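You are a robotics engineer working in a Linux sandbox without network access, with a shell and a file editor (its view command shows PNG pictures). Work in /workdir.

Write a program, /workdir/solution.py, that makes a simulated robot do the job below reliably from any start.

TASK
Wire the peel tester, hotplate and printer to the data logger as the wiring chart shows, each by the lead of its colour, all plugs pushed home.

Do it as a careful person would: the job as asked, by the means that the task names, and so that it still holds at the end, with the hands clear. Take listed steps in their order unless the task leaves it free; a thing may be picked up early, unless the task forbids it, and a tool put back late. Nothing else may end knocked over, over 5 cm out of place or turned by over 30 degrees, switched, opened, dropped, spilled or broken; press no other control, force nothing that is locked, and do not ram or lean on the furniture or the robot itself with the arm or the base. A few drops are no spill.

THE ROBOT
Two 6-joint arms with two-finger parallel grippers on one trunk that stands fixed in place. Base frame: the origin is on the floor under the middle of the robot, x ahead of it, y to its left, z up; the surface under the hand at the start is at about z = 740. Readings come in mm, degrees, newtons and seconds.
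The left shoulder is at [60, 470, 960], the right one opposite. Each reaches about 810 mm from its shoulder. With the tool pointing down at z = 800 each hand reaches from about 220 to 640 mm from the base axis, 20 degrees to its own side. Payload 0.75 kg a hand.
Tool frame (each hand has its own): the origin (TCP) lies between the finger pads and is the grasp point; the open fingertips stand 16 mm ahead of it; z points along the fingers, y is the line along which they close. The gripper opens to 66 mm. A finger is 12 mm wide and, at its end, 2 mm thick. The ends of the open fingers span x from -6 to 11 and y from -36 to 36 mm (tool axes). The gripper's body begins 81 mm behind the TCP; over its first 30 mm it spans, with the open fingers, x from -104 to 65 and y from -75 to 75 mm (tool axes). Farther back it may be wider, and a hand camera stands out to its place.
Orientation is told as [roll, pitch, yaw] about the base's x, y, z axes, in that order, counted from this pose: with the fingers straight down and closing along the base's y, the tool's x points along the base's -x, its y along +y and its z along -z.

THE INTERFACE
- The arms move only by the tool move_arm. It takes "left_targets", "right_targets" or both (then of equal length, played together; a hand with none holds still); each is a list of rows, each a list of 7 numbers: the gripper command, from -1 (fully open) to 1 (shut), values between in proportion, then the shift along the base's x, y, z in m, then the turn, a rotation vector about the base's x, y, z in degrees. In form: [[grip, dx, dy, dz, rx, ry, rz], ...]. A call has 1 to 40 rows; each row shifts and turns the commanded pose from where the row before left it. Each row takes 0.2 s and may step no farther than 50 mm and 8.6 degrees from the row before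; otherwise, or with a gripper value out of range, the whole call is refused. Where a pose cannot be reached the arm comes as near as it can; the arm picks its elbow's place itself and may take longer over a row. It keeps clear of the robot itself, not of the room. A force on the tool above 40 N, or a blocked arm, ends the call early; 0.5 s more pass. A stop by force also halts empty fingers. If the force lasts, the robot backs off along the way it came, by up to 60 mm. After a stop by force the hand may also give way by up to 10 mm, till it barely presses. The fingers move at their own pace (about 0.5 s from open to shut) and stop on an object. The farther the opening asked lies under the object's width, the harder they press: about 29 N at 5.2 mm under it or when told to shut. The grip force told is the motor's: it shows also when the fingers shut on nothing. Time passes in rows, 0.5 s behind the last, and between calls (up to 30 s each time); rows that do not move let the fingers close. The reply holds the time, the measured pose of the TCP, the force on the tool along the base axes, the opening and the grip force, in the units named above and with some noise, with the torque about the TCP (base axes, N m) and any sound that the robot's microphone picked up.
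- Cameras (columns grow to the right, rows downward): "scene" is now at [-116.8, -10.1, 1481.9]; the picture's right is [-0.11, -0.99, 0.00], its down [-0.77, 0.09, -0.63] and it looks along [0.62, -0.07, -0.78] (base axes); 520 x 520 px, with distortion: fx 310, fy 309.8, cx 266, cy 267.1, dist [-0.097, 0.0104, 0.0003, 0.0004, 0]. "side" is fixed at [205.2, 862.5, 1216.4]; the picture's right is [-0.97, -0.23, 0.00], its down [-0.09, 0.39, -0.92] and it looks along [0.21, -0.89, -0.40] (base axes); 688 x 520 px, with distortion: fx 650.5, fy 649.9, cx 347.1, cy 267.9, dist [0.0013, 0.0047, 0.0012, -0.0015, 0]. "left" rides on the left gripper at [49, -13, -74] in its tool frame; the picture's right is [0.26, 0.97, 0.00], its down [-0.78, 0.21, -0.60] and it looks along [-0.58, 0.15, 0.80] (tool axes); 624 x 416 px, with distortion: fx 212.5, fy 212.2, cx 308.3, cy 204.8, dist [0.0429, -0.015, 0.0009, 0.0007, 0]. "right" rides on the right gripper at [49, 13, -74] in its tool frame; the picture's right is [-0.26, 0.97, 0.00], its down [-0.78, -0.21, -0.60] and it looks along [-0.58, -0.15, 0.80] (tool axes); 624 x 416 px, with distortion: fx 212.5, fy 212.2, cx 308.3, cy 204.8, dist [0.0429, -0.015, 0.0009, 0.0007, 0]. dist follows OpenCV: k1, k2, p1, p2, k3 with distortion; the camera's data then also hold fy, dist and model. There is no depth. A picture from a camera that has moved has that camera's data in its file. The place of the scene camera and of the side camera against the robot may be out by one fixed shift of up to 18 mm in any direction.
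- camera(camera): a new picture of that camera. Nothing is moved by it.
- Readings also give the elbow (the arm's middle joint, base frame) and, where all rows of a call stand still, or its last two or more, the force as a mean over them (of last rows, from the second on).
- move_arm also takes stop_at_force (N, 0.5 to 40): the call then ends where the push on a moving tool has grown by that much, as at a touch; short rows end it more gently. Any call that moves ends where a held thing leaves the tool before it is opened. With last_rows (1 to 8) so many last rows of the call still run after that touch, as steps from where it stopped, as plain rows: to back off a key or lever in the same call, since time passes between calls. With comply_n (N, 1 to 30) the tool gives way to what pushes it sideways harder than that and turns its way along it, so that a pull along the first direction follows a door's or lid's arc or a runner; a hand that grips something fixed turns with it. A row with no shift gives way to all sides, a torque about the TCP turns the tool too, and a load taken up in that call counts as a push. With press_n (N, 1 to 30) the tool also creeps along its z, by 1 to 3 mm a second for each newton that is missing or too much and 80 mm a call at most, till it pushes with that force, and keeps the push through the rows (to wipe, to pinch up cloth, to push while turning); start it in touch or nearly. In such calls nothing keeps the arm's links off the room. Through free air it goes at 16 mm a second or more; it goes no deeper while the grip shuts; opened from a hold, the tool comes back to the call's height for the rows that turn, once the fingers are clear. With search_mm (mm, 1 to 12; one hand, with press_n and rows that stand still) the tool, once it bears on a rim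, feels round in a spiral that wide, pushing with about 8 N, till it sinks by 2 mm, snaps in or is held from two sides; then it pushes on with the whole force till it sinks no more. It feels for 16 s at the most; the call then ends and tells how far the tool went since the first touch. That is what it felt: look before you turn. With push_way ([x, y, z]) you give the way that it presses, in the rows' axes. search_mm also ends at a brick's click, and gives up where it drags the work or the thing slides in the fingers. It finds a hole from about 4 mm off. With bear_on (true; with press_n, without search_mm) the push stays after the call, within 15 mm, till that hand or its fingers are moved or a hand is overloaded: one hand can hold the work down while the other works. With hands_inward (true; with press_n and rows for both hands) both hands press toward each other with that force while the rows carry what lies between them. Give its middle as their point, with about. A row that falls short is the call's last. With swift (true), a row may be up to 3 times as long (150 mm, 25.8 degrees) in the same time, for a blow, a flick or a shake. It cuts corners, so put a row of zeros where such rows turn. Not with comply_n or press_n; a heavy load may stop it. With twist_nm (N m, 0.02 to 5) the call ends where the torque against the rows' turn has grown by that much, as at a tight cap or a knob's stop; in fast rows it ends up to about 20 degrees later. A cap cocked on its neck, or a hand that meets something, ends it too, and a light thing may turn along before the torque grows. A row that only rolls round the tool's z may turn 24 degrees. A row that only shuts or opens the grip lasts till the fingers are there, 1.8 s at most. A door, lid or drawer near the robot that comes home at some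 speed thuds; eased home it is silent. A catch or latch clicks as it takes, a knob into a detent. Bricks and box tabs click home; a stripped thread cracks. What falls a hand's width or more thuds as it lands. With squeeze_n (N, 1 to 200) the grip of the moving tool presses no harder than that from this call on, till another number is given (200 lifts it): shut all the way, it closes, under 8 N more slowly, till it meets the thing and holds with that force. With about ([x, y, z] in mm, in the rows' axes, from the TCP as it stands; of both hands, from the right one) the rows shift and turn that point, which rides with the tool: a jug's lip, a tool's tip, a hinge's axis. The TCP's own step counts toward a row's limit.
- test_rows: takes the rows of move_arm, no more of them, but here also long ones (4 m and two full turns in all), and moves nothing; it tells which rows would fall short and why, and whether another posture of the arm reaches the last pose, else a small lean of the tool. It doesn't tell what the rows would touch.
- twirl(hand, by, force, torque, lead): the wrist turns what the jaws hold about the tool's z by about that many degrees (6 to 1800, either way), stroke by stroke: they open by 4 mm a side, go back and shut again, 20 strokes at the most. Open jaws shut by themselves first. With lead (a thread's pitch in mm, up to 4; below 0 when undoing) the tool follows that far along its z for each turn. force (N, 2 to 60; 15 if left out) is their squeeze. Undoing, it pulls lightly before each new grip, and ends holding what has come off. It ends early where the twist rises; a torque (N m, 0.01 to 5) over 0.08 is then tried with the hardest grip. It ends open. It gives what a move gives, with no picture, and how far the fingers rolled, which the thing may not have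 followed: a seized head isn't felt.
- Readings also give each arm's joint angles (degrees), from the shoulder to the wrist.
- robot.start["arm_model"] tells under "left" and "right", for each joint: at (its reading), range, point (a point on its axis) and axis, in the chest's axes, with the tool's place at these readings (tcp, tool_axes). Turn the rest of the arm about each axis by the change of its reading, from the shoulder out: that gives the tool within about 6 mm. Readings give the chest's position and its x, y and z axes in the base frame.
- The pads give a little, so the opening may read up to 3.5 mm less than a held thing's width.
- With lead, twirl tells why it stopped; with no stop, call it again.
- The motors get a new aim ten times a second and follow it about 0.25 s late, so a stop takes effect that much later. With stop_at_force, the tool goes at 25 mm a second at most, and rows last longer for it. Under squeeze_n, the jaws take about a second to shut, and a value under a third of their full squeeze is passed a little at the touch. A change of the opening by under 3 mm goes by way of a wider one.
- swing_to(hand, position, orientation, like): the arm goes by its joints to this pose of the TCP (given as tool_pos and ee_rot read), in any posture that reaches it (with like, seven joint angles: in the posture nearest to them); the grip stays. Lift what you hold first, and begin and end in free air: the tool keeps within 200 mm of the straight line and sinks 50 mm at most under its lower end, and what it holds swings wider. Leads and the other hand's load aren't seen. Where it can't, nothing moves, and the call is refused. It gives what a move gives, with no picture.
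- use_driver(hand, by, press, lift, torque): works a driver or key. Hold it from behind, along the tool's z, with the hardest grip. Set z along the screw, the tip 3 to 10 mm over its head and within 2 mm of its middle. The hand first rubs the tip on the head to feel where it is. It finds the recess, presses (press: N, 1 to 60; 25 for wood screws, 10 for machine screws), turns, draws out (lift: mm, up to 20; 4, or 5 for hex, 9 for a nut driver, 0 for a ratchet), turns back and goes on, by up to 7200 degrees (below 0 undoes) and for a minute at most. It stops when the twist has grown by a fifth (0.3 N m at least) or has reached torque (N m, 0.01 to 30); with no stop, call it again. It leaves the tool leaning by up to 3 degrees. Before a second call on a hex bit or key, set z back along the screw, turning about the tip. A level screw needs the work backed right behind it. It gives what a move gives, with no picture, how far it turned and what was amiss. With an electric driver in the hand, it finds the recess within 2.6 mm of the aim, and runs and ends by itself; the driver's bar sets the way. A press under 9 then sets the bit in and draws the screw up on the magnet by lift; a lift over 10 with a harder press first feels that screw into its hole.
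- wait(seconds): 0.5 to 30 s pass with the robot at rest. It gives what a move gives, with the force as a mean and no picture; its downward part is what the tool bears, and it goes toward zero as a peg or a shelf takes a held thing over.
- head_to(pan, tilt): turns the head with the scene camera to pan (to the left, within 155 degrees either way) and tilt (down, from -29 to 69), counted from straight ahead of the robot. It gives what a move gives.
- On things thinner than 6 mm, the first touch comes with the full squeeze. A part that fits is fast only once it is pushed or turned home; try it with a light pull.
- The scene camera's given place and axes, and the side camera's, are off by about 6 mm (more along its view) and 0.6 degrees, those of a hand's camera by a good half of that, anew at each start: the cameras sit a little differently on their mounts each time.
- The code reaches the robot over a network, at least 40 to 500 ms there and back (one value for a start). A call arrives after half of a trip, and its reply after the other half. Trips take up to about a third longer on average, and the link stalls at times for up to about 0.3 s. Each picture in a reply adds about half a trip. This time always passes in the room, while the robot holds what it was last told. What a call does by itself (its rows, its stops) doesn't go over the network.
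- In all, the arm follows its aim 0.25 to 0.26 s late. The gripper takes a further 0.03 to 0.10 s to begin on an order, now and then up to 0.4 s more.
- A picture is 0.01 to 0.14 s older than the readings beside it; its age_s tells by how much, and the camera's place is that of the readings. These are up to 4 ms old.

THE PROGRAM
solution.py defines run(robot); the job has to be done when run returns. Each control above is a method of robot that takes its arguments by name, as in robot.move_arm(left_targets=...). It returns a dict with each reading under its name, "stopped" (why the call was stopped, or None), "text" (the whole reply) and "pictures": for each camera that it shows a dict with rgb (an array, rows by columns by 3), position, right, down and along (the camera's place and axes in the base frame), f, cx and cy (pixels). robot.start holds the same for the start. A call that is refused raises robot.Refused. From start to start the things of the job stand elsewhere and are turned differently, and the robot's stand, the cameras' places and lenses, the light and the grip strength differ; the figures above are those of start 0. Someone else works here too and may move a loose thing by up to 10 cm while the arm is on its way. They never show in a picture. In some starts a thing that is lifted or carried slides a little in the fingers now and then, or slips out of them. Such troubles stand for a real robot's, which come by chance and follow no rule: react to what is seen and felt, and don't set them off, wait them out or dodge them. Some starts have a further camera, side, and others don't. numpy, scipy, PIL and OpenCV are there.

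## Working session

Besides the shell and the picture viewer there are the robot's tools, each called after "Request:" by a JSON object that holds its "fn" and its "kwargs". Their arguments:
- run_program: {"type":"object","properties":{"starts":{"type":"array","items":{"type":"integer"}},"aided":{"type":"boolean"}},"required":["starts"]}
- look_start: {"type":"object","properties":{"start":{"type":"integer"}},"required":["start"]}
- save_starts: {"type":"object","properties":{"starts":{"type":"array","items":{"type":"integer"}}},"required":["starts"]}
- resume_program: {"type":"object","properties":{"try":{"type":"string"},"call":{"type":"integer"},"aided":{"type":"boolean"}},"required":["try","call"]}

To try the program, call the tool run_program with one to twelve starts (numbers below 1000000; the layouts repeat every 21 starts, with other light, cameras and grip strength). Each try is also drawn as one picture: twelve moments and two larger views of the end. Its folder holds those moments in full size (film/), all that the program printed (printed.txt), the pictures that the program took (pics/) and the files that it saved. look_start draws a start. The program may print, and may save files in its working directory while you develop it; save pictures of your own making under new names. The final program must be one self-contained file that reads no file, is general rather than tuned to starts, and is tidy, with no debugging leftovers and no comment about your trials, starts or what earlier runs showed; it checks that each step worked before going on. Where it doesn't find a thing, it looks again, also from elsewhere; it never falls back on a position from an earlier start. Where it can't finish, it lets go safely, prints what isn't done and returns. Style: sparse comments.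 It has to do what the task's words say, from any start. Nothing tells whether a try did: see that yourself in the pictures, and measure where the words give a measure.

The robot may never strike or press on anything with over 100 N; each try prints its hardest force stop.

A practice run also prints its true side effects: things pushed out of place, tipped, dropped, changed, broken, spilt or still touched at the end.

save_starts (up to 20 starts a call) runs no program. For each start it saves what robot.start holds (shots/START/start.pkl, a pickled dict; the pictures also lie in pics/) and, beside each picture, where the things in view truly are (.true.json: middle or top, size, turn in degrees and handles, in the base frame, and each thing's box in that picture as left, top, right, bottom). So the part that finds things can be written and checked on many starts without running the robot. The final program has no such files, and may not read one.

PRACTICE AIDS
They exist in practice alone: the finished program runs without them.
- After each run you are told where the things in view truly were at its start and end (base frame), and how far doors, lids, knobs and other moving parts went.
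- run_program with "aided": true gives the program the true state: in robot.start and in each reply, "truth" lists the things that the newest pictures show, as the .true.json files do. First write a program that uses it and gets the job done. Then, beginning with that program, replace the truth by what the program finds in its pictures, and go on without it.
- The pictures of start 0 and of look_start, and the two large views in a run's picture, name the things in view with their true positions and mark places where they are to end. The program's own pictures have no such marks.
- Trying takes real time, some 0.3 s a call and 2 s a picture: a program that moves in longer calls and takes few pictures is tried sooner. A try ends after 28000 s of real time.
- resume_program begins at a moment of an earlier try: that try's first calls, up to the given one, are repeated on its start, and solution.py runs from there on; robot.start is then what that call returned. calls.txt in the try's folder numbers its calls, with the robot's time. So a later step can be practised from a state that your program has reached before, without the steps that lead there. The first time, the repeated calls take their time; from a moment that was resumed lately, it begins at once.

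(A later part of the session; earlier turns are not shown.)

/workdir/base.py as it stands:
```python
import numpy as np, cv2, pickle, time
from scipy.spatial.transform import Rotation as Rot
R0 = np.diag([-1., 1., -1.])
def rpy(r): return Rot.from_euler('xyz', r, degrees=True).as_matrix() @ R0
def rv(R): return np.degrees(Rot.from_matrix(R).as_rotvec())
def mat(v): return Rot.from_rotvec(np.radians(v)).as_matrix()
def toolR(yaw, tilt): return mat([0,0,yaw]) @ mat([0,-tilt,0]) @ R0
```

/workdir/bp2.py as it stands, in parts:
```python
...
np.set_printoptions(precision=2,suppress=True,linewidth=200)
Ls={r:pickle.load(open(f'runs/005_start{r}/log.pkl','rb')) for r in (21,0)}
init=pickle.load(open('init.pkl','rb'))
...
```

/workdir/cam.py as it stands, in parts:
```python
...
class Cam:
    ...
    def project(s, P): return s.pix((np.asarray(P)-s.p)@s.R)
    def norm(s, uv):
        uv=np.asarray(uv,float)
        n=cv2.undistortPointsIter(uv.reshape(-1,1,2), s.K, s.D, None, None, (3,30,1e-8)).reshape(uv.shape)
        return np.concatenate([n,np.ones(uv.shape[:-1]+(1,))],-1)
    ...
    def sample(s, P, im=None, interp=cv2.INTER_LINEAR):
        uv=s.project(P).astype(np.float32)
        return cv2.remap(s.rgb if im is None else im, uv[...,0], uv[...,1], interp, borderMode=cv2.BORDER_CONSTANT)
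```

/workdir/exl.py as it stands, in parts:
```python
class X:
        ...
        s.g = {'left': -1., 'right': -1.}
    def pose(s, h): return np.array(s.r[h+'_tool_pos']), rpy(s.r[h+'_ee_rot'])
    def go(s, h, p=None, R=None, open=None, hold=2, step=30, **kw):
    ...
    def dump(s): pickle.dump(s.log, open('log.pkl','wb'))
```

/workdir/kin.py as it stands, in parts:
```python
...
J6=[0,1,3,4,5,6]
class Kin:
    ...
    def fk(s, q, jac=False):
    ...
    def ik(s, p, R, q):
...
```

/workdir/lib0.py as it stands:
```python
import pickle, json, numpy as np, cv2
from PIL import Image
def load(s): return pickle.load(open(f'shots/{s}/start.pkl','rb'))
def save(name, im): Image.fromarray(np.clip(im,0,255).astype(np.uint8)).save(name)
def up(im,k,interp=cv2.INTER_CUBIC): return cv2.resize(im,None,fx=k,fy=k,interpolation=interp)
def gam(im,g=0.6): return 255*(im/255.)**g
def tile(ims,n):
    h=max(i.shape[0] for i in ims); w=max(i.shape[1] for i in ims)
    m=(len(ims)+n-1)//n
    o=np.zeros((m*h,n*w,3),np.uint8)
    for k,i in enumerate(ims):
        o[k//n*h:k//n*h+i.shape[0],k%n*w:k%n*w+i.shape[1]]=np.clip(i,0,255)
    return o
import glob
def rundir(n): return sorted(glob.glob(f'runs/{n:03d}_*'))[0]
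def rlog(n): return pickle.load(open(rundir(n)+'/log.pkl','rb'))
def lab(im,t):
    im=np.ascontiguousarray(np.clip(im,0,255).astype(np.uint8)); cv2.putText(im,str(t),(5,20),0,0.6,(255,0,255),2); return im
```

View /workdir/v/a.png

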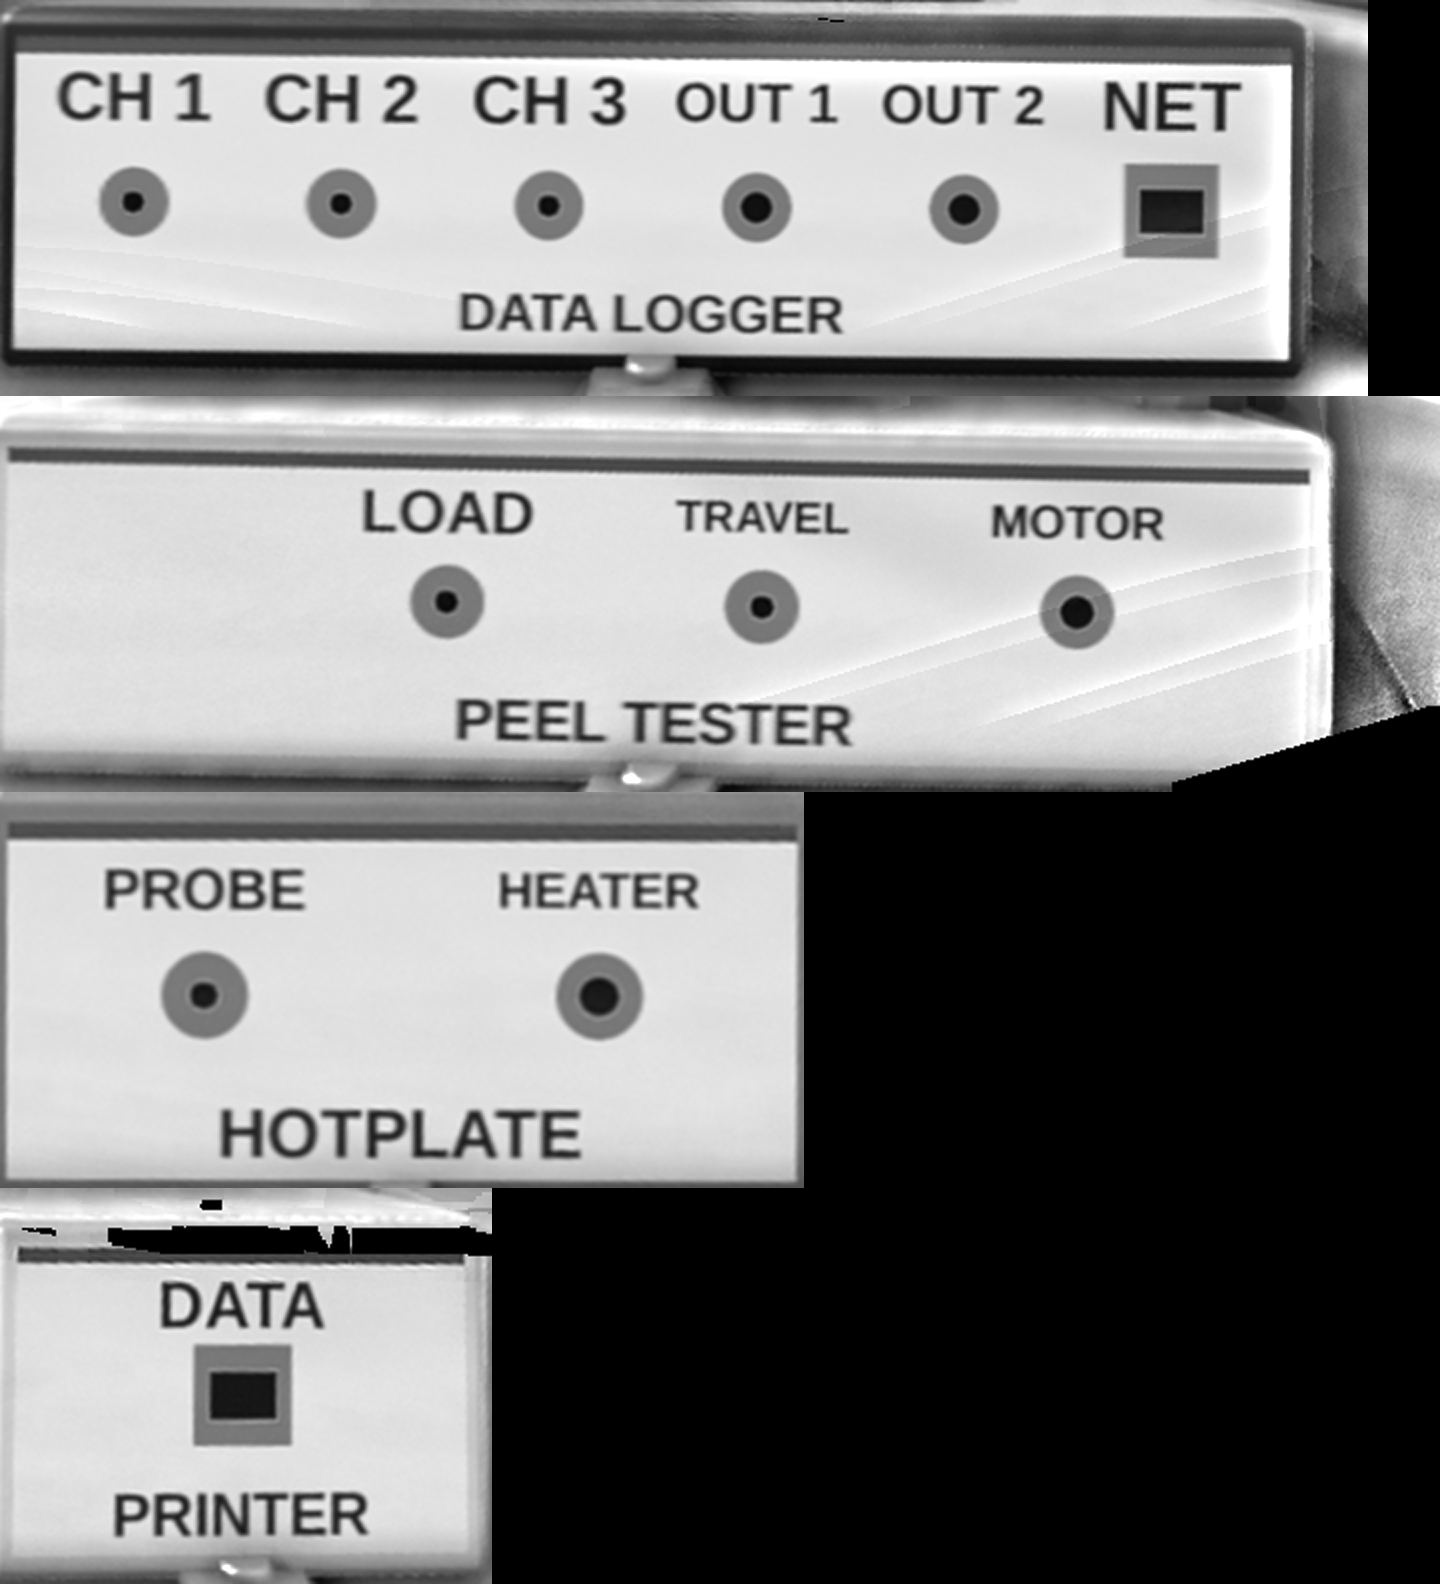

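```bash
cd /workdir; cat > bp3.py <<'E'
from lib0 import *
from cam import *
from scipy.optimize import least_squares
from scipy import ndimage as ni
np.set_printoptions(precision=2,suppress=True,linewidth=200)
P=pickle.load(open('panels0.pkl','rb'))
socks={'logger':[(133,202),(341,203),(548,205),(756,207),(964,209),(1171,211)],'peel':[(447,601-396),(762,606-396),(1077,612-396)],'hot':[(204,995-792),(599,997-792)],'printer':[(243,1395-1188)]}
res={}
for d in P:
    T=P[d]['T']; yy,xx=np.mgrid[:T.shape[0],:T.shape[1]]; C=[]
    for k,(x,y) in enumerate(socks[d]):
        x/=2;y/=2; sq=(d=='printer' or k==5); m=(abs(xx-x)<30)&(abs(yy-y)<28)
        def f(p):
            if sq: a=np.maximum(abs(xx[m]-p[0])-p[2],abs(yy[m]-p[1])-p[2]); b=np.maximum(abs(xx[m]-p[0])-p[3],abs(yy[m]-p[1])-p[8])
            else: r=np.hypot(xx[m]-p[0],yy[m]-p[1]); a=r-p[2]; b=r-p[3]
            s=lambda z:1/(1+np.exp(np.clip(z/p[7],-30,30)))
            return p[4]+(p[5]-p[4])*s(a)+(p[6]-p[5])*s(b)-T[m]
        p=least_squares(f,[x,y,24 if sq else 18,16 if sq else 6,1,.5,.1,.5,11]).x; C.append(p)
    C=np.array(C); print(d,C)
    res[d]=C
pickle.dump(res,open('socks.pkl','wb'))
for d in P:
    C=res[d]
    if len(C)>1: print(d,np.hypot(*np.diff(C[:,:2],axis=0).T)/C[0,2]*6, np.degrees(np.arctan2(*(C[-1,:2]-C[0,:2])[::-1])))
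E
python3 bp3.py
```

```text
logger [[ 66.43 100.46  17.38   4.96   0.99   0.53   0.04   0.55  11.  ]
 [170.17 101.41  17.47   4.96   0.99   0.54   0.05   0.52  11.  ]
 [273.99 102.41  17.26   4.97   0.99   0.54   0.05   0.48  11.  ]
 [377.89 103.34  17.35   7.47   0.99   0.53   0.06   0.45  11.  ]
 [481.57 104.32  17.34   7.48   0.99   0.53   0.08   0.45  11.  ]
 [585.33 105.11  23.55  15.6    0.99   0.55   0.12   0.43  10.61]]
peel [[223.03 102.44  18.43   5.29   0.98   0.53   0.04   0.54  11.  ]
 [380.47 105.09  18.53   5.33   0.98   0.53   0.05   0.49  11.  ]
 [538.1  107.8   18.44   7.94   0.99   0.54   0.07   0.45  11.  ]]
hot [[101.79 101.18  21.72   6.25   0.98   0.53   0.1    0.58  11.  ]
 [299.27 101.81  21.71   9.33   0.99   0.53   0.1    0.55  11.  ]]
printer [[120.91 103.22  24.95  16.21   0.99   0.53   0.09   0.46  11.41]]
logger [35.82 35.85 35.87 35.8  35.82] 0.5135350277333692
peel [51.26 51.32] 0.9749407356790322
hot [54.57] 0.1820545337838083
```

```bash
cd /workdir; cat > cal1.py <<'E'
from lib0 import *
from cam import *
from kin import *
from scipy.optimize import least_squares
np.set_printoptions(precision=2,suppress=True,linewidth=200)
P=pickle.load(open('panels0.pkl','rb'))
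Ls={r:pickle.load(open(f'runs/005_start{r}/log.pkl','rb')) for r in (21,0)}
devs=list(P); D=[]
arms=[(r,h) for r in (21,0) for h in ('left','right')]
KK={(r,h):Kin(load(r),h) for r,h in arms}
for d in devs:
    for (r,i),(R,p) in P[d]['poses'].items():
        l=Ls[r][i]; h=l['cam']; K=KK[r,h]; c=Cam(l['pic'])
        q=np.array(l['state'][h+'_joint angles'])[J6]
        pt,Rt=np.array(l['state'][h+'_tool_pos']),rpy(l['state'][h+'_ee_rot'])
        q,_=K.ik(pt,Rt,q); pt,Rt,J=K.fk(q,True)
        D.append(dict(d=devs.index(d),a=arms.index((r,h)),i=i,R=R,p=p,c=c,J=J,pt=pt,Rt=Rt,q=q,K=K,Rm=Rt.T@c.R,pm=Rt.T@(c.p-pt)))
print(D[0]['pm'],D[0]['Rm'],D[-1]['pm'],D[-1]['Rm'])
o0=np.array([[530,73,778,0,0,0],[520,335,777,0,0,0],[546,-234,773,0,0,0],[516,-402,776,0,0,0]],float)
ctr=np.array([[0,-90,0],[0,-50,0],[0,-30,0],[0,0,0]])
def res(x,show=False,grav=True):
    O=o0+x[:24].reshape(4,6); sc=1+x[24:28]/100; A=x[28:].reshape(4,-1); r=[]
    for e in D:
        a=A[e['a']]; J=e['J']
        tau=J[2]*57.3/500-(np.cross(J[3:].T,e['Rt'][:,2]*100)[:,2])/500
        pt,Rt=e['K'].fk(e['q']+a[:6]-(a[12:18]*tau if grav else 0))
        Rc=Rt@mat(a[9:12])@e['Rm']; pc=pt+Rt@(e['pm']+a[6:9])
        o=O[e['d']]; Rp=mat([0,0,o[5]])@mat([o[3],0,0])
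        s=sc[e['d']]; c=ctr[e['d']]
        m1=Rc.T@(o[:3]+Rp@c*s-pc); m2=e['R'].T@(c-e['p'])*s
        w=rv(Rp@e['R']@Rc.T)
        k=min(1,150/np.linalg.norm(m2))**2
        r+=list(k*(m1-m2)/1.)+list(k*w/0.5)
        if show: print(devs[e['d']],arms[e['a']],e['i'],m1-m2,w,round(np.linalg.norm(m2)))
    for a in A: r+=list(a[:6]/3)+list(a[6:9]/3)+list(a[9:12]/.4)+list(a[12:]/3)
    r+=list(x[:24].reshape(4,6)[:,4])
    return np.array(r)
for grav in (False,True):
    s=least_squares(res,np.zeros(28+4*18),loss='soft_l1',max_nfev=25,kwargs=dict(grav=grav)); x=s.x
    print(s.cost); print(o0+x[:24].reshape(4,6),x[24:28]); print(x[28:].reshape(4,-1))
res(x,True)
E
OMP_NUM_THREADS=1 python3 cal1.py
```

```text
[ 48.42 -12.73 -75.29] [[ 0.25 -0.78 -0.58]
 [ 0.97  0.2   0.15]
 [ 0.   -0.6   0.8 ]] [ 49.02  13.19 -74.43] [[-0.26 -0.78 -0.58]
 [ 0.97 -0.21 -0.15]
 [-0.   -0.6   0.8 ]]
23.643483944015994
[[ 529.76  108.18  774.9    -0.67    0.      0.41]
 [ 528.97  333.61  775.74   -1.16    0.      0.37]
 [ 533.08 -195.19  775.87   -0.16   -0.      0.44]
 [ 531.53 -371.65  777.93   -0.67    0.     -1.42]] [21.51 14.46 -2.79 12.52]
[[ 0.17 -0.1   0.31 -1.71  1.32  1.98 -0.8  -1.04  0.52 -0.02 -0.18 -0.01  0.   -0.   -0.   -0.   -0.   -0.  ]
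 [ 2.45  0.06 -0.21 -5.1  -0.3  -2.15 -0.41  3.69  0.49 -0.15  0.29 -0.07  0.    0.   -0.    0.    0.    0.  ]
 [ 0.19 -0.08  0.32 -1.68  1.33  1.58  2.82 -0.71 -0.27  0.01 -0.09 -0.02  0.   -0.    0.    0.   -0.    0.  ]
 [ 2.34  0.14 -0.32 -5.13 -0.24 -1.73 -1.29 -0.12  0.8   0.27 -0.14 -0.03  0.    0.    0.    0.    0.    0.  ]]
22.853692094821383
[[ 530.06  109.5   774.7    -0.53   -0.      0.44]
 [ 528.62  334.55  775.84   -1.06   -0.      0.38]
 [ 534.3  -194.14  774.11   -0.13    0.      0.43]
 [ 532.81 -371.15  775.95   -0.65   -0.     -1.43]] [21.5  14.26 -2.52 12.84]
[[ 0.09 -0.08  0.31 -1.81  1.33  1.96 -0.77 -0.86  0.37 -0.02 -0.19 -0.01  0.   -0.01  0.15  0.47 -0.36  0.  ]
 [ 2.48  0.7  -0.41 -5.   -0.28 -2.16 -0.49  3.65  0.81 -0.18  0.22 -0.07 -0.   -0.4  -0.16  0.07  0.68 -0.  ]
 [ 0.12 -0.12  0.31 -1.78  1.32  1.54  2.81 -0.57 -0.19  0.01 -0.11 -0.02 -0.    0.01  0.25  0.81 -0.12 -0.  ]
 [ 2.36  0.98 -0.48 -5.05 -0.18 -1.71 -1.24 -0.21  0.57  0.2  -0.17 -0.03  0.   -0.49 -0.49 -0.27  0.02 -0.  ]]
logger (21, 'left') 5 [-0.16 -0.05  0.01] [0.08 0.22 0.02] 144
logger (21, 'left') 6 [-0.05 -0.03 -0.01] [0.04 0.04 0.11] 154
logger (21, 'left') 7 [ 0.4  -0.28 -0.33] [ 0.01 -0.34 -0.06] 196
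logger (21, 'left') 9 [ 0.15 -0.15  0.55] [-0.03 -0.23  0.09] 217
logger (21, 'left') 10 [0.03 0.28 0.02] [ 0.01 -0.24  0.09] 173
logger (21, 'right') 21 [ 0.07  0.17 -0.11] [-0.06 -0.03 -0.08] 169
logger (21, 'right') 22 [-0.12 -0.05  0.19] [-0.05 -0.   -0.09] 159
logger (21, 'right') 23 [-0.11 -0.19  0.2 ] [-0.12  0.09 -0.17] 170
logger (21, 'right') 24 [ 0.43  0.09 -0.16] [0.06 0.09 0.06] 203
logger (21, 'right') 25 [0.28 0.02 0.05] [0.12 0.09 0.07] 218
logger (21, 'right') 27 [-0.03  0.16  0.02] [ 0.07 -0.09 -0.  ] 173
logger (0, 'left') 4 [ 0.1  -0.   -0.02] [ 0.04 -0.1   0.05] 156
logger (0, 'left') 5 [-0.2  -0.15  0.02] [0.05 0.12 0.03] 147
logger (0, 'left') 6 [-0.02 -0.11 -0.03] [0.02 0.05 0.08] 157
logger (0, 'left') 9 [ 0.17 -0.38 -0.05] [ 0.02 -0.19  0.07] 222
logger (0, 'left') 10 [ 0.    0.18 -0.35] [ 0.04 -0.17  0.1 ] 178
logger (0, 'right') 21 [ 0.18  0.1  -0.46] [-0.06 -0.16 -0.08] 169
logger (0, 'right') 22 [ 0.05 -0.   -0.07] [-0.13 -0.02 -0.1 ] 157
logger (0, 'right') 23 [-0.2  -0.01  0.1 ] [-0.16  0.06 -0.14] 168
logger (0, 'right') 24 [-0.12  0.16 -0.31] [ 0.02 -0.1   0.09] 202
logger (0, 'right') 25 [ 0.47  0.38 -0.4 ] [ 0.2  -0.    0.13] 217
logger (0, 'right') 27 [ 0.22 -0.03  0.21] [ 0.02 -0.2  -0.02] 172
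logger (0, 'right') 28 [-0.16  0.68  0.63] [ 0.07 -0.04 -0.04] 307
peel (21, 'left') 0 [ 0.23  0.15 -0.24] [ 0.02 -0.14 -0.01] 153
peel (21, 'left') 1 [-0.21  0.18 -0.04] [-0.03 -0.04 -0.09] 146
peel (21, 'left') 2 [-0.03 -0.07  0.1 ] [ 0.01 -0.02  0.07] 164
peel (21, 'left') 3 [0.01 0.04 0.46] [-0.    0.03  0.02] 211
peel (21, 'left') 12 [ 0.31 -0.26  0.21] [ 0.06 -0.09  0.18] 196
peel (21, 'left') 13 [ 0.32 -0.21 -0.16] [ 0.07 -0.07  0.13] 203
peel (21, 'left') 14 [-0.   -0.37  0.27] [-0.12 -0.27 -0.17] 203
peel (21, 'left') 15 [-0.55  0.13  0.03] [ 0.03 -0.1   0.11] 171
peel (21, 'left') 16 [ 0.45 -0.46  0.04] [ 0.02 -0.35  0.05] 308
peel (0, 'left') 0 [-0.02  0.04 -0.22] [-0.04 -0.04 -0.13] 155
peel (0, 'left') 1 [-0.01 -0.06  0.05] [-0.02 -0.05 -0.05] 150
peel (0, 'left') 2 [0.07 0.18 0.27] [-0.01 -0.03  0.03] 166
peel (0, 'left') 12 [ 0.43 -0.38  0.01] [ 0.04 -0.08  0.07] 202
peel (0, 'left') 13 [-0.05 -0.02  0.06] [0.1  0.03 0.19] 207
peel (0, 'left') 14 [ 0.27 -0.11  0.24] [-0.08 -0.16 -0.22] 207
peel (0, 'left') 15 [-0.2   0.21 -0.14] [ 0.06 -0.08  0.07] 176
hot (21, 'right') 17 [ 0.13  0.22 -0.54] [-0.13 -0.4  -0.01] 192
hot (21, 'right') 18 [ 0.05  0.18 -0.21] [-0.09 -0.29 -0.06] 166
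hot (21, 'right') 19 [ 0.14 -0.12  0.31] [-0.05 -0.04 -0.12] 159
hot (21, 'right') 29 [-0.12 -0.2  -0.3 ] [ 0.07 -0.28  0.1 ] 203
hot (21, 'right') 30 [ 0.2  -0.41 -0.24] [ 0.11 -0.08 -0.01] 214
hot (21, 'right') 31 [ 0.19 -0.03  0.13] [0.16 0.08 0.63] 202
hot (21, 'right') 32 [-0.27  0.13  0.16] [ 0.06 -0.11  0.  ] 173
hot (21, 'right') 33 [0.3  0.35 0.17] [ 0.1   0.37 -0.07] 310
hot (0, 'right') 18 [-0.02  0.11 -0.12] [-0.07 -0.35 -0.1 ] 165
hot (0, 'right') 19 [0.09 0.14 0.09] [-0.03 -0.21 -0.11] 156
hot (0, 'right') 20 [ 0.12 -0.26  0.46] [-0.01 -0.12 -0.11] 177
hot (0, 'right') 29 [ 0.08  0.15 -0.1 ] [ 0.02 -0.04 -0.01] 200
hot (0, 'right') 30 [ 0.47 -0.17 -0.15] [ 0.27 -0.5   0.18] 211
hot (0, 'right') 31 [-0.13  0.08  0.1 ] [ 0.03 -0.16  0.33] 202
hot (0, 'right') 32 [-0.35 -0.15  0.31] [ 0.03 -0.35  0.06] 172
printer (21, 'right') 17 [ 0.09 -0.44  1.21] [-0.02  2.53 -0.09] 154
printer (21, 'right') 18 [ 0.07  0.8  -1.09] [0.04 0.92 0.11] 180
printer (21, 'right') 30 [-0.21 -0.76 -0.44] [0.25 1.37 0.13] 235
printer (21, 'right') 31 [ 0.07 -0.31 -3.5 ] [-0.27  0.31  0.39] 265
printer (0, 'right') 17 [-0.19 -0.45  1.04] [-0.02  2.53 -0.09] 152
printer (0, 'right') 18 [ 0.07  0.77 -1.21] [0.09 0.96 0.12] 178
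printer (0, 'right') 30 [ 0.03 -0.7  -0.04] [0.23 1.02 0.04] 231
printer (0, 'right') 31 [-0.78  0.26 -1.73] [-0.24  0.57 -0.15] 261
```

```bash
cd /workdir; cat > bp4.py <<'E'
from lib0 import *
from cam import *
from scipy import ndimage as ni
import base64
np.set_printoptions(precision=2,suppress=True,linewidth=200)
P=pickle.load(open('panels0.pkl','rb')); C=pickle.load(open('socks.pkl','rb'))
Ls={r:pickle.load(open(f'runs/005_start{r}/log.pkl','rb')) for r in (21,0)}
pitch={'logger':42,'peel':60,'hot':64}; poses={}
for d in pitch:
    c=C[d]; G=P[d]['G']; pts=np.array([G[0,0]+np.array([0,-x,-y])/3 for x,y in c[:,:2]])
    e=pts[0]-pts[-1]; s=pitch[d]*(len(c)-1)/np.linalg.norm(e); e/=np.linalg.norm(e)
    B=np.array([[1,0,0],e,np.cross([1,0,0],e)]).T
    o=pts.mean(0)+(e*0 if d!='peel' else e*21/s)
    poses[d]={k:(B.T@R,B.T@(p-o)*s) for k,(R,p) in P[d]['poses'].items()}
K=6
def grid(u0,u1,v0,v1):
    u,v=np.meshgrid(np.arange(u0,u1+1e-6,1/K),np.arange(v1,v0-1e-6,-1/K)); return np.stack([0*u,-u,v],-1)
def avg(ps,G):
    acc=0;wt=0
    for k,(R,p) in ps:
        l=Ls[k[0]][k[1]]; cam=Cam(l['pic'],R,p); uv=cam.project(G)
        ok=(uv[...,0]>3)&(uv[...,0]<620)&(uv[...,1]>3)&(uv[...,1]<(140 if l['cam']=='right' else 146))|((uv[...,1]>3)&(uv[...,1]<170)&(abs(uv[...,0]-310)<60))
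        w=(cv2.GaussianBlur(ok.astype(np.float32),(0,0),15)**8*ok+1e-9)*(100/((G-p)@R)[...,2])**6*(1 if k[0]==21 else 1e-3)
        acc=acc+w[...,None]*cam.sample(G,l['pic']['rgb'].astype(np.float32),cv2.INTER_LANCZOS4); wt=wt+w
    return acc/wt[...,None]
T={}
for d,hw in (('logger',140),('peel',135),('hot',75)):
    T[d]=avg([(k,v) for k,v in poses[d].items() if k[1]<7 or 17<=k[1]<24],grid(-hw,hw,-40,42))
ims=[avg([((21,i),poses['hot'][21,i])],grid(90,200,-40,42)) for i in (17,18)]
T['printer']=ims[0]
pickle.dump((T,poses),open('panels1.pkl','wb'))
save('v/a.png',gam(tile([T['logger'],T['peel'],np.hstack([T['hot'],ims[0]]),ims[1]],1).astype(float),.7))
print(np.array([poses['logger'][21,3][1] if (21,3) in poses['logger'] else 0]))
E
python3 bp4.py
```

```text
[0]
```

View /workdir/v/a.png

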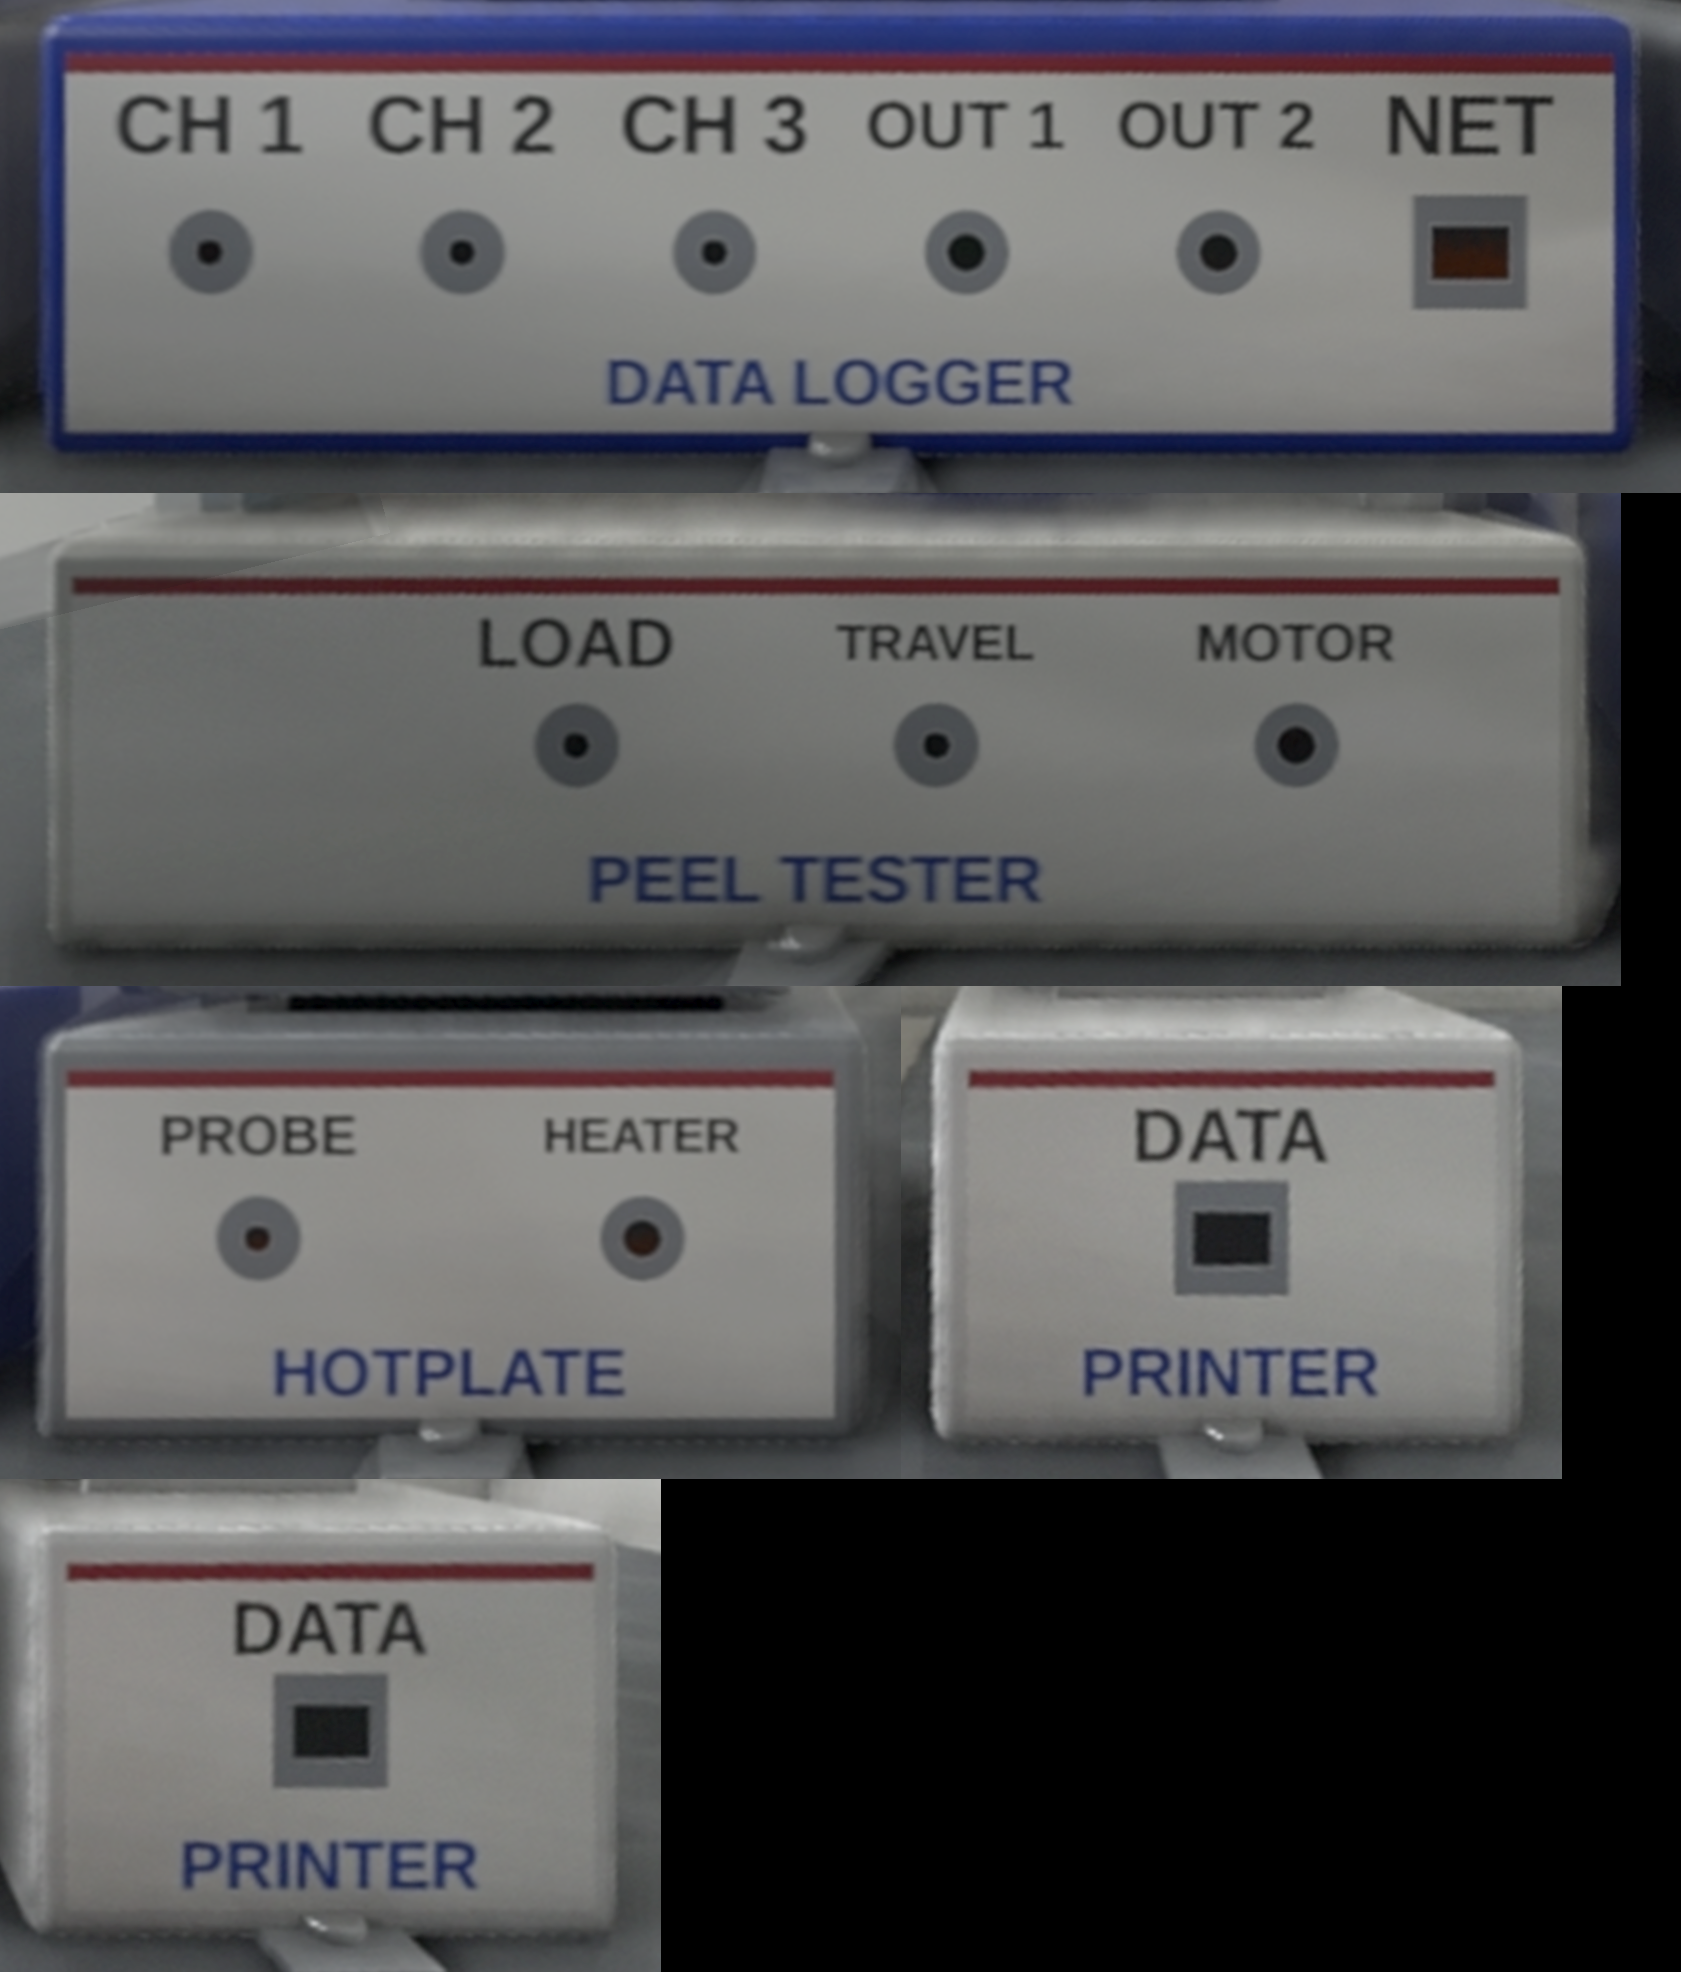

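```bash
cd /workdir; cat > bp5.py <<'E'
from lib0 import *
from scipy.optimize import least_squares
from scipy import ndimage as ni
T,_=pickle.load(open('panels1.pkl','rb'))
# cap height 28 units, y up
F={'A':(29.6,[[(4,2),(13.5,26),(16,26),(25.5,2)],[(8,9),(22,9)]]),
'B':(29.6,[[(5.7,2),(5.7,26),(19,26),(23.5,23),(23.5,18),(19,14.5),(5.7,14.5)],[(19,14.5),(24.5,11),(24.5,5),(19,2),(5.7,2)]]),
'C':(29.6,[[(25,21),(21,25.5),(14,26),(7.5,23),(4.7,14),(7.5,5),(14,2),(21,2.5),(25.5,7.5)]]),
'D':(29.6,[[(5.7,2),(5.7,26),(16,26),(22.5,22.5),(25,14),(22.5,5.5),(16,2),(5.7,2)]]),
'E':(27.3,[[(23,26),(5.7,26),(5.7,2),(23.5,2)],[(5.7,14.3),(21.5,14.3)]]),
'G':(31.9,[[(25.5,21.5),(21.5,25.5),(14,26),(7.5,23),(4.7,14),(7.5,5),(14,2),(21,2.3),(26.5,5.5),(26.5,12.5),(18,12.5)]]),
'H':(29.6,[[(5.7,2),(5.7,26)],[(23.9,2),(23.9,26)],[(5.7,14.5),(23.9,14.5)]]),
'I':(11.4,[[(5.7,2),(5.7,26)]]),
'L':(25,[[(5.7,26),(5.7,2),(21.5,2)]]),
'M':(34.1,[[(5.4,2),(5.4,26),(8.5,26),(17,2),(25.6,26),(28.7,26),(28.7,2)]]),
'N':(29.6,[[(5.4,2),(5.4,26),(7.5,26),(22,2),(24.2,2),(24.2,26)]]),
'O':(31.9,[[(16,26.3),(7.7,23),(4.7,14),(7.7,5),(16,1.8),(24.2,5),(27.2,14),(24.2,23),(16,26.3)]]),
'P':(27.3,[[(5.7,2),(5.7,26),(18,26),(22.5,22.5),(22.5,16),(18,12),(5.7,12)]]),
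'R':(29.6,[[(5.7,2),(5.7,26),(19.5,26),(24,22.5),(24,16.5),(19.5,13),(5.7,13)],[(18,13),(24.5,2)]]),
'S':(27.3,[[(22,22),(18,26),(9,26),(5,21.5),(7,17),(20,12),(23,7),(18.5,2),(9,2),(4.3,6)]]),
'T':(25,[[(3,26),(22,26)],[(12.5,26),(12.5,2)]]),
'U':(29.6,[[(5.4,26),(5.4,9),(8,3.5),(14.8,1.8),(21.6,3.5),(24.2,9),(24.2,26)]]),
'V':(27.3,[[(4,26),(12.8,2),(14.5,2),(23.3,26)]]),
'1':(22.8,[[(4.5,21),(11,26),(12.4,26),(12.4,2)],[(4.5,2),(19.5,2)]]),
'2':(22.8,[[(4.5,22),(8,26),(15,26),(18,21.5),(15.5,16),(6,7.5),(4,2),(19,2)]]),
'3':(22.8,[[(4.3,22.5),(8,26),(15,26),(18,21.5),(15,15.5),(10,14.5)],[(15,14),(18.5,8),(15,2),(7.5,2),(4,6)]]),
' ':(11.4,[])}
kern={'AT':-3,'TA':-3,'AV':-3,'A ':-2.3,'L ':-0.7,' T':-0.7,'T ':0}
W=[('logger',-140,['CH 1','CH 2','CH 3','OUT 1','OUT 2','NET'],[-105,-63,-21,21,63,105],'DATA LOGGER',0),('peel',-136,['LOAD','TRAVEL','MOTOR'],[-40,20,80],'PEEL TESTER',0),('hot',-75,['PROBE','HEATER'],[-32,32],'HOTPLATE',0),('printer',-55.1,['DATA'],[0],'PRINTER',0)]
words=[]
for d,u0,ls,us,name,_ in W:
    g=T[d].astype(np.float32).mean(2); bg=cv2.GaussianBlur(cv2.morphologyEx(g,cv2.MORPH_CLOSE,np.ones((25,25))),(0,0),3); I=g/bg
    for t,u,v,hw in [(t,u,21 if d=='logger' else 17,20) for t,u in zip(ls,us)]+[(name,0,-22,42)]:
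        uu,vv=np.meshgrid(u0+np.arange(I.shape[1])/6,42-np.arange(I.shape[0])/6)
        m=(abs(uu-u)<hw)&(abs(vv-v)<6); m[::2]=0; m[:,::2]=0
        ink=m&(I<0.7)
        words.append(dict(d=d,t=t,u=uu[m],v=vv[m],I=I[m],p=np.array([(uu[ink].max()+uu[ink].min())/2,(vv[ink].max()+vv[ink].min())/2,vv[ink].max()-vv[ink].min(),0.65])))
def lay(t):
    x=0;o=[]
    for i,c in enumerate(t):
        o.append(x); x+=F[c][0]+kern.get(t[i:i+2],0)
    return np.array(o)-x/2
def dist(x,y,strokes):
    D=np.full(x.shape,99.)
    for s in strokes:
        s=np.array(s,float)
        for a,b in zip(s,s[1:]):
            e=b-a; k=np.clip(((x-a[0])*e[0]+(y-a[1])*e[1])/(e@e+1e-9),0,1); D=np.minimum(D,np.hypot(x-a[0]-k*e[0],y-a[1]-k*e[1]))
    return D
def ren(w,p,off=None):
    s=28/p[2]; x=(w['u']-p[0])*s; y=(w['v']-p[1])*s+14; D=np.full(x.shape,99.)
    for k,(c,o) in enumerate(zip(w['t'],lay(w['t']))):
        m=(x>o-5)&(x<o+38); D[m]=np.minimum(D[m],dist(x[m]-o-(0 if off is None else off[k]),y[m],F[c][1]))
    return 1-p[3]/(1+np.exp(np.clip((D-2.75)/s/0.2,-30,30)))
for it in range(3):
    for w in words: w['p']=least_squares(lambda p:ren(w,p)-w['I'],w['p']).x
    print(np.round([np.std(ren(w,w['p'])-w['I']) for w in words],3))
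    if it==2: break
    for c in F:
        if c==' ':continue
        st=F[c][1]; n=np.cumsum([len(s) for s in st])[:-1]; x0=np.concatenate(st).ravel().astype(float); ws=[w for w in words if c in w['t']][:4]
        def f(x):
            F[c]=(F[c][0],np.split(x.reshape(-1,2),n)); return np.concatenate([ren(w,w['p'])-w['I'] for w in ws]+[(x-x0)*0.3])
        f(np.round(least_squares(f,x0,max_nfev=5).x*2)/2)
for w in words:
    off=least_squares(lambda o:np.r_[ren(w,w['p'],o)-w['I'],o*.01],np.zeros(len(w['t']))).x
    print(w['d'],w['t'],w['p'].round(2),off.round(1))
print({c:(a,' | '.join(' '.join('%g,%g'%tuple(p) for p in s) for s in st)) for c,(a,st) in F.items()})
E
time OMP_NUM_THREADS=1 python3 bp5.py
```

```text
[0.068 0.067 0.067 0.059 0.062 0.068 0.059 0.065 0.044 0.062 0.061 0.051
 0.047 0.042 0.06  0.042]
[0.051 0.051 0.053 0.044 0.046 0.063 0.048 0.05  0.036 0.047 0.052 0.042
 0.043 0.036 0.054 0.039]
[0.05  0.05  0.052 0.043 0.045 0.063 0.048 0.049 0.036 0.045 0.053 0.042
 0.043 0.036 0.054 0.04 ]
logger CH 1 [-105.27   21.3     9.53    0.74] [-0.  0.  0. -0.]
logger CH 2 [-63.23  21.27   9.54   0.75] [ 0.  -0.   0.   0.1]
logger CH 3 [-21.07  21.29   9.51   0.77] [-0.  -0.   0.   0.1]
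logger OUT 1 [20.77 21.18  7.72  0.76] [-0.  -0.1  0.2  0.  -0. ]
logger OUT 2 [62.6  21.16  7.74  0.78] [ 0.  -0.1  0.1  0.   0.1]
logger NET [104.74  21.22   9.76   0.78] [-0.  -0.1  0.1]
logger DATA LOGGER [ -0.16 -21.63   7.45   0.62] [ 0.1 -0.  -0.3 -0.2  0.   0.2  0.4  0.1 -0.1 -0.1  0. ]
peel LOAD [-40.13  17.1    8.02   0.77] [-0.1 -0.1  0.1  0. ]
peel TRAVEL [19.86 17.17  5.75  0.77] [-0.  -0.1  0.2 -0.  -0.1  0.1]
peel MOTOR [79.78 17.16  6.12  0.76] [ 0.1 -0.1 -0.  -0.2  0.2]
peel PEEL TESTER [ -0.19 -22.3    7.65   0.63] [-0.1  0.1  0.  -0.5  0.   0.3  0.4 -0.1  0.4 -0.  -0.2]
hot PROBE [-32.13  17.18   6.34   0.7 ] [ 0.1  0.1 -0.2 -0.1  0.2]
hot HEATER [31.8  17.18  5.58  0.69] [-0.1  0.3 -0.1 -0.1  0.1  0. ]
hot HOTPLATE [ -0.29 -22.34   7.63   0.64] [ 0.  -0.1  0.1  0.2  0.  -0.2 -0.   0.2]
printer DATA [-0.22 17.11  8.58  0.76] [-0.1  0.1  0.1 -0.1]
printer PRINTER [ -0.32 -22.3    7.82   0.66] [ 0.   0.1  0.1 -0.2 -0.1  0.1  0.1]
{'A': (29.6, '4.5,2.5 13,25 16.5,25 25,2.5 | 8,9.5 22,9.5'), 'B': (29.6, '6,2.5 6,25.5 19,25.5 23.5,23 23,18 19,14.5 5.5,14.5 | 19,15 24.5,11 25,5 19,2 5.5,2.5'), 'C': (29.6, '25,22.5 20.5,25.5 13,26 7,23 4.5,14 7,5.5 13.5,2 20.5,2.5 25,6'), 'D': (29.6, '5.5,2.5 5.5,25.5 16,25.5 22.5,22.5 25.5,14 22.5,5.5 16.5,2.5 5.5,2.5'), 'E': (27.3, '22.5,26 5.5,25.5 5.5,2.5 23,2 | 5.5,14 21,14'), 'G': (31.9, '25.5,22.5 21,25.5 14,26.5 7,23 4,14 7,5 14,2 21,2 26.5,5.5 27,11.5 20,12.5'), 'H': (29.6, '6,2.5 6,25.5 | 24,2.5 24,25.5 | 5.5,14.5 24,14'), 'I': (11.4, '5.5,2 5.5,26'), 'L': (25, '6,25.5 5.5,2.5 21,2'), 'M': (34.1, '5.5,3 6,25.5 8,25.5 17,3.5 26.5,25 28,25.5 28.5,3'), 'N': (29.6, '5.5,2.5 5.5,25.5 7.5,25 21.5,3 24,2.5 24.5,25.5'), 'O': (31.9, '14,26 7,23 4,14 7.5,4.5 16,1.5 24.5,4.5 28,14 25,23 18,26'), 'P': (27.3, '6,2.5 5.5,25.5 18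,25.5 22.5,22.5 23,16 18.5,12.5 5.5,12'), 'R': (29.6, '5.5,2.5 5.5,25 18.5,25.5 24,22.5 24,17 19.5,12.5 5.5,13 | 17,12.5 24,2.5'), 'S': (27.3, '22.5,24 18,26 9,25.5 5,21.5 7,17 21.5,12.5 24,7 18.5,2 9.5,2.5 5,5'), 'T': (25, '3.5,25.5 21.5,25.5 | 12.5,25.5 12.5,2.5'), 'U': (29.6, '5,25.5 5.5,8 8,3.5 15,2 21.5,4 24,8.5 24,25.5'), 'V': (27.3, '4,25.5 13,2.5 14.5,2.5 23.5,25.5'), '1': (22.8, '5.5,23 11,25 12.5,25.5 12.5,2.5 | 5.5,2.5 18.5,2.5'), '2': (22.8, '4.5,23 9,26 15,25.5 18,21.5 16.5,16.5 6.5,7.5 4,3 18,2.5'), '3': (22.8, '4.5,23.5 8.5,26 15,25.5 18,21.5 15,15 10.5,14.5 | 15,14 19,7.5 15.5,2.5 8.5,2 4,5'), ' ': (11.4, '')}
real	0m24.186s
user	0m23.934s
sys	0m0.164s
```

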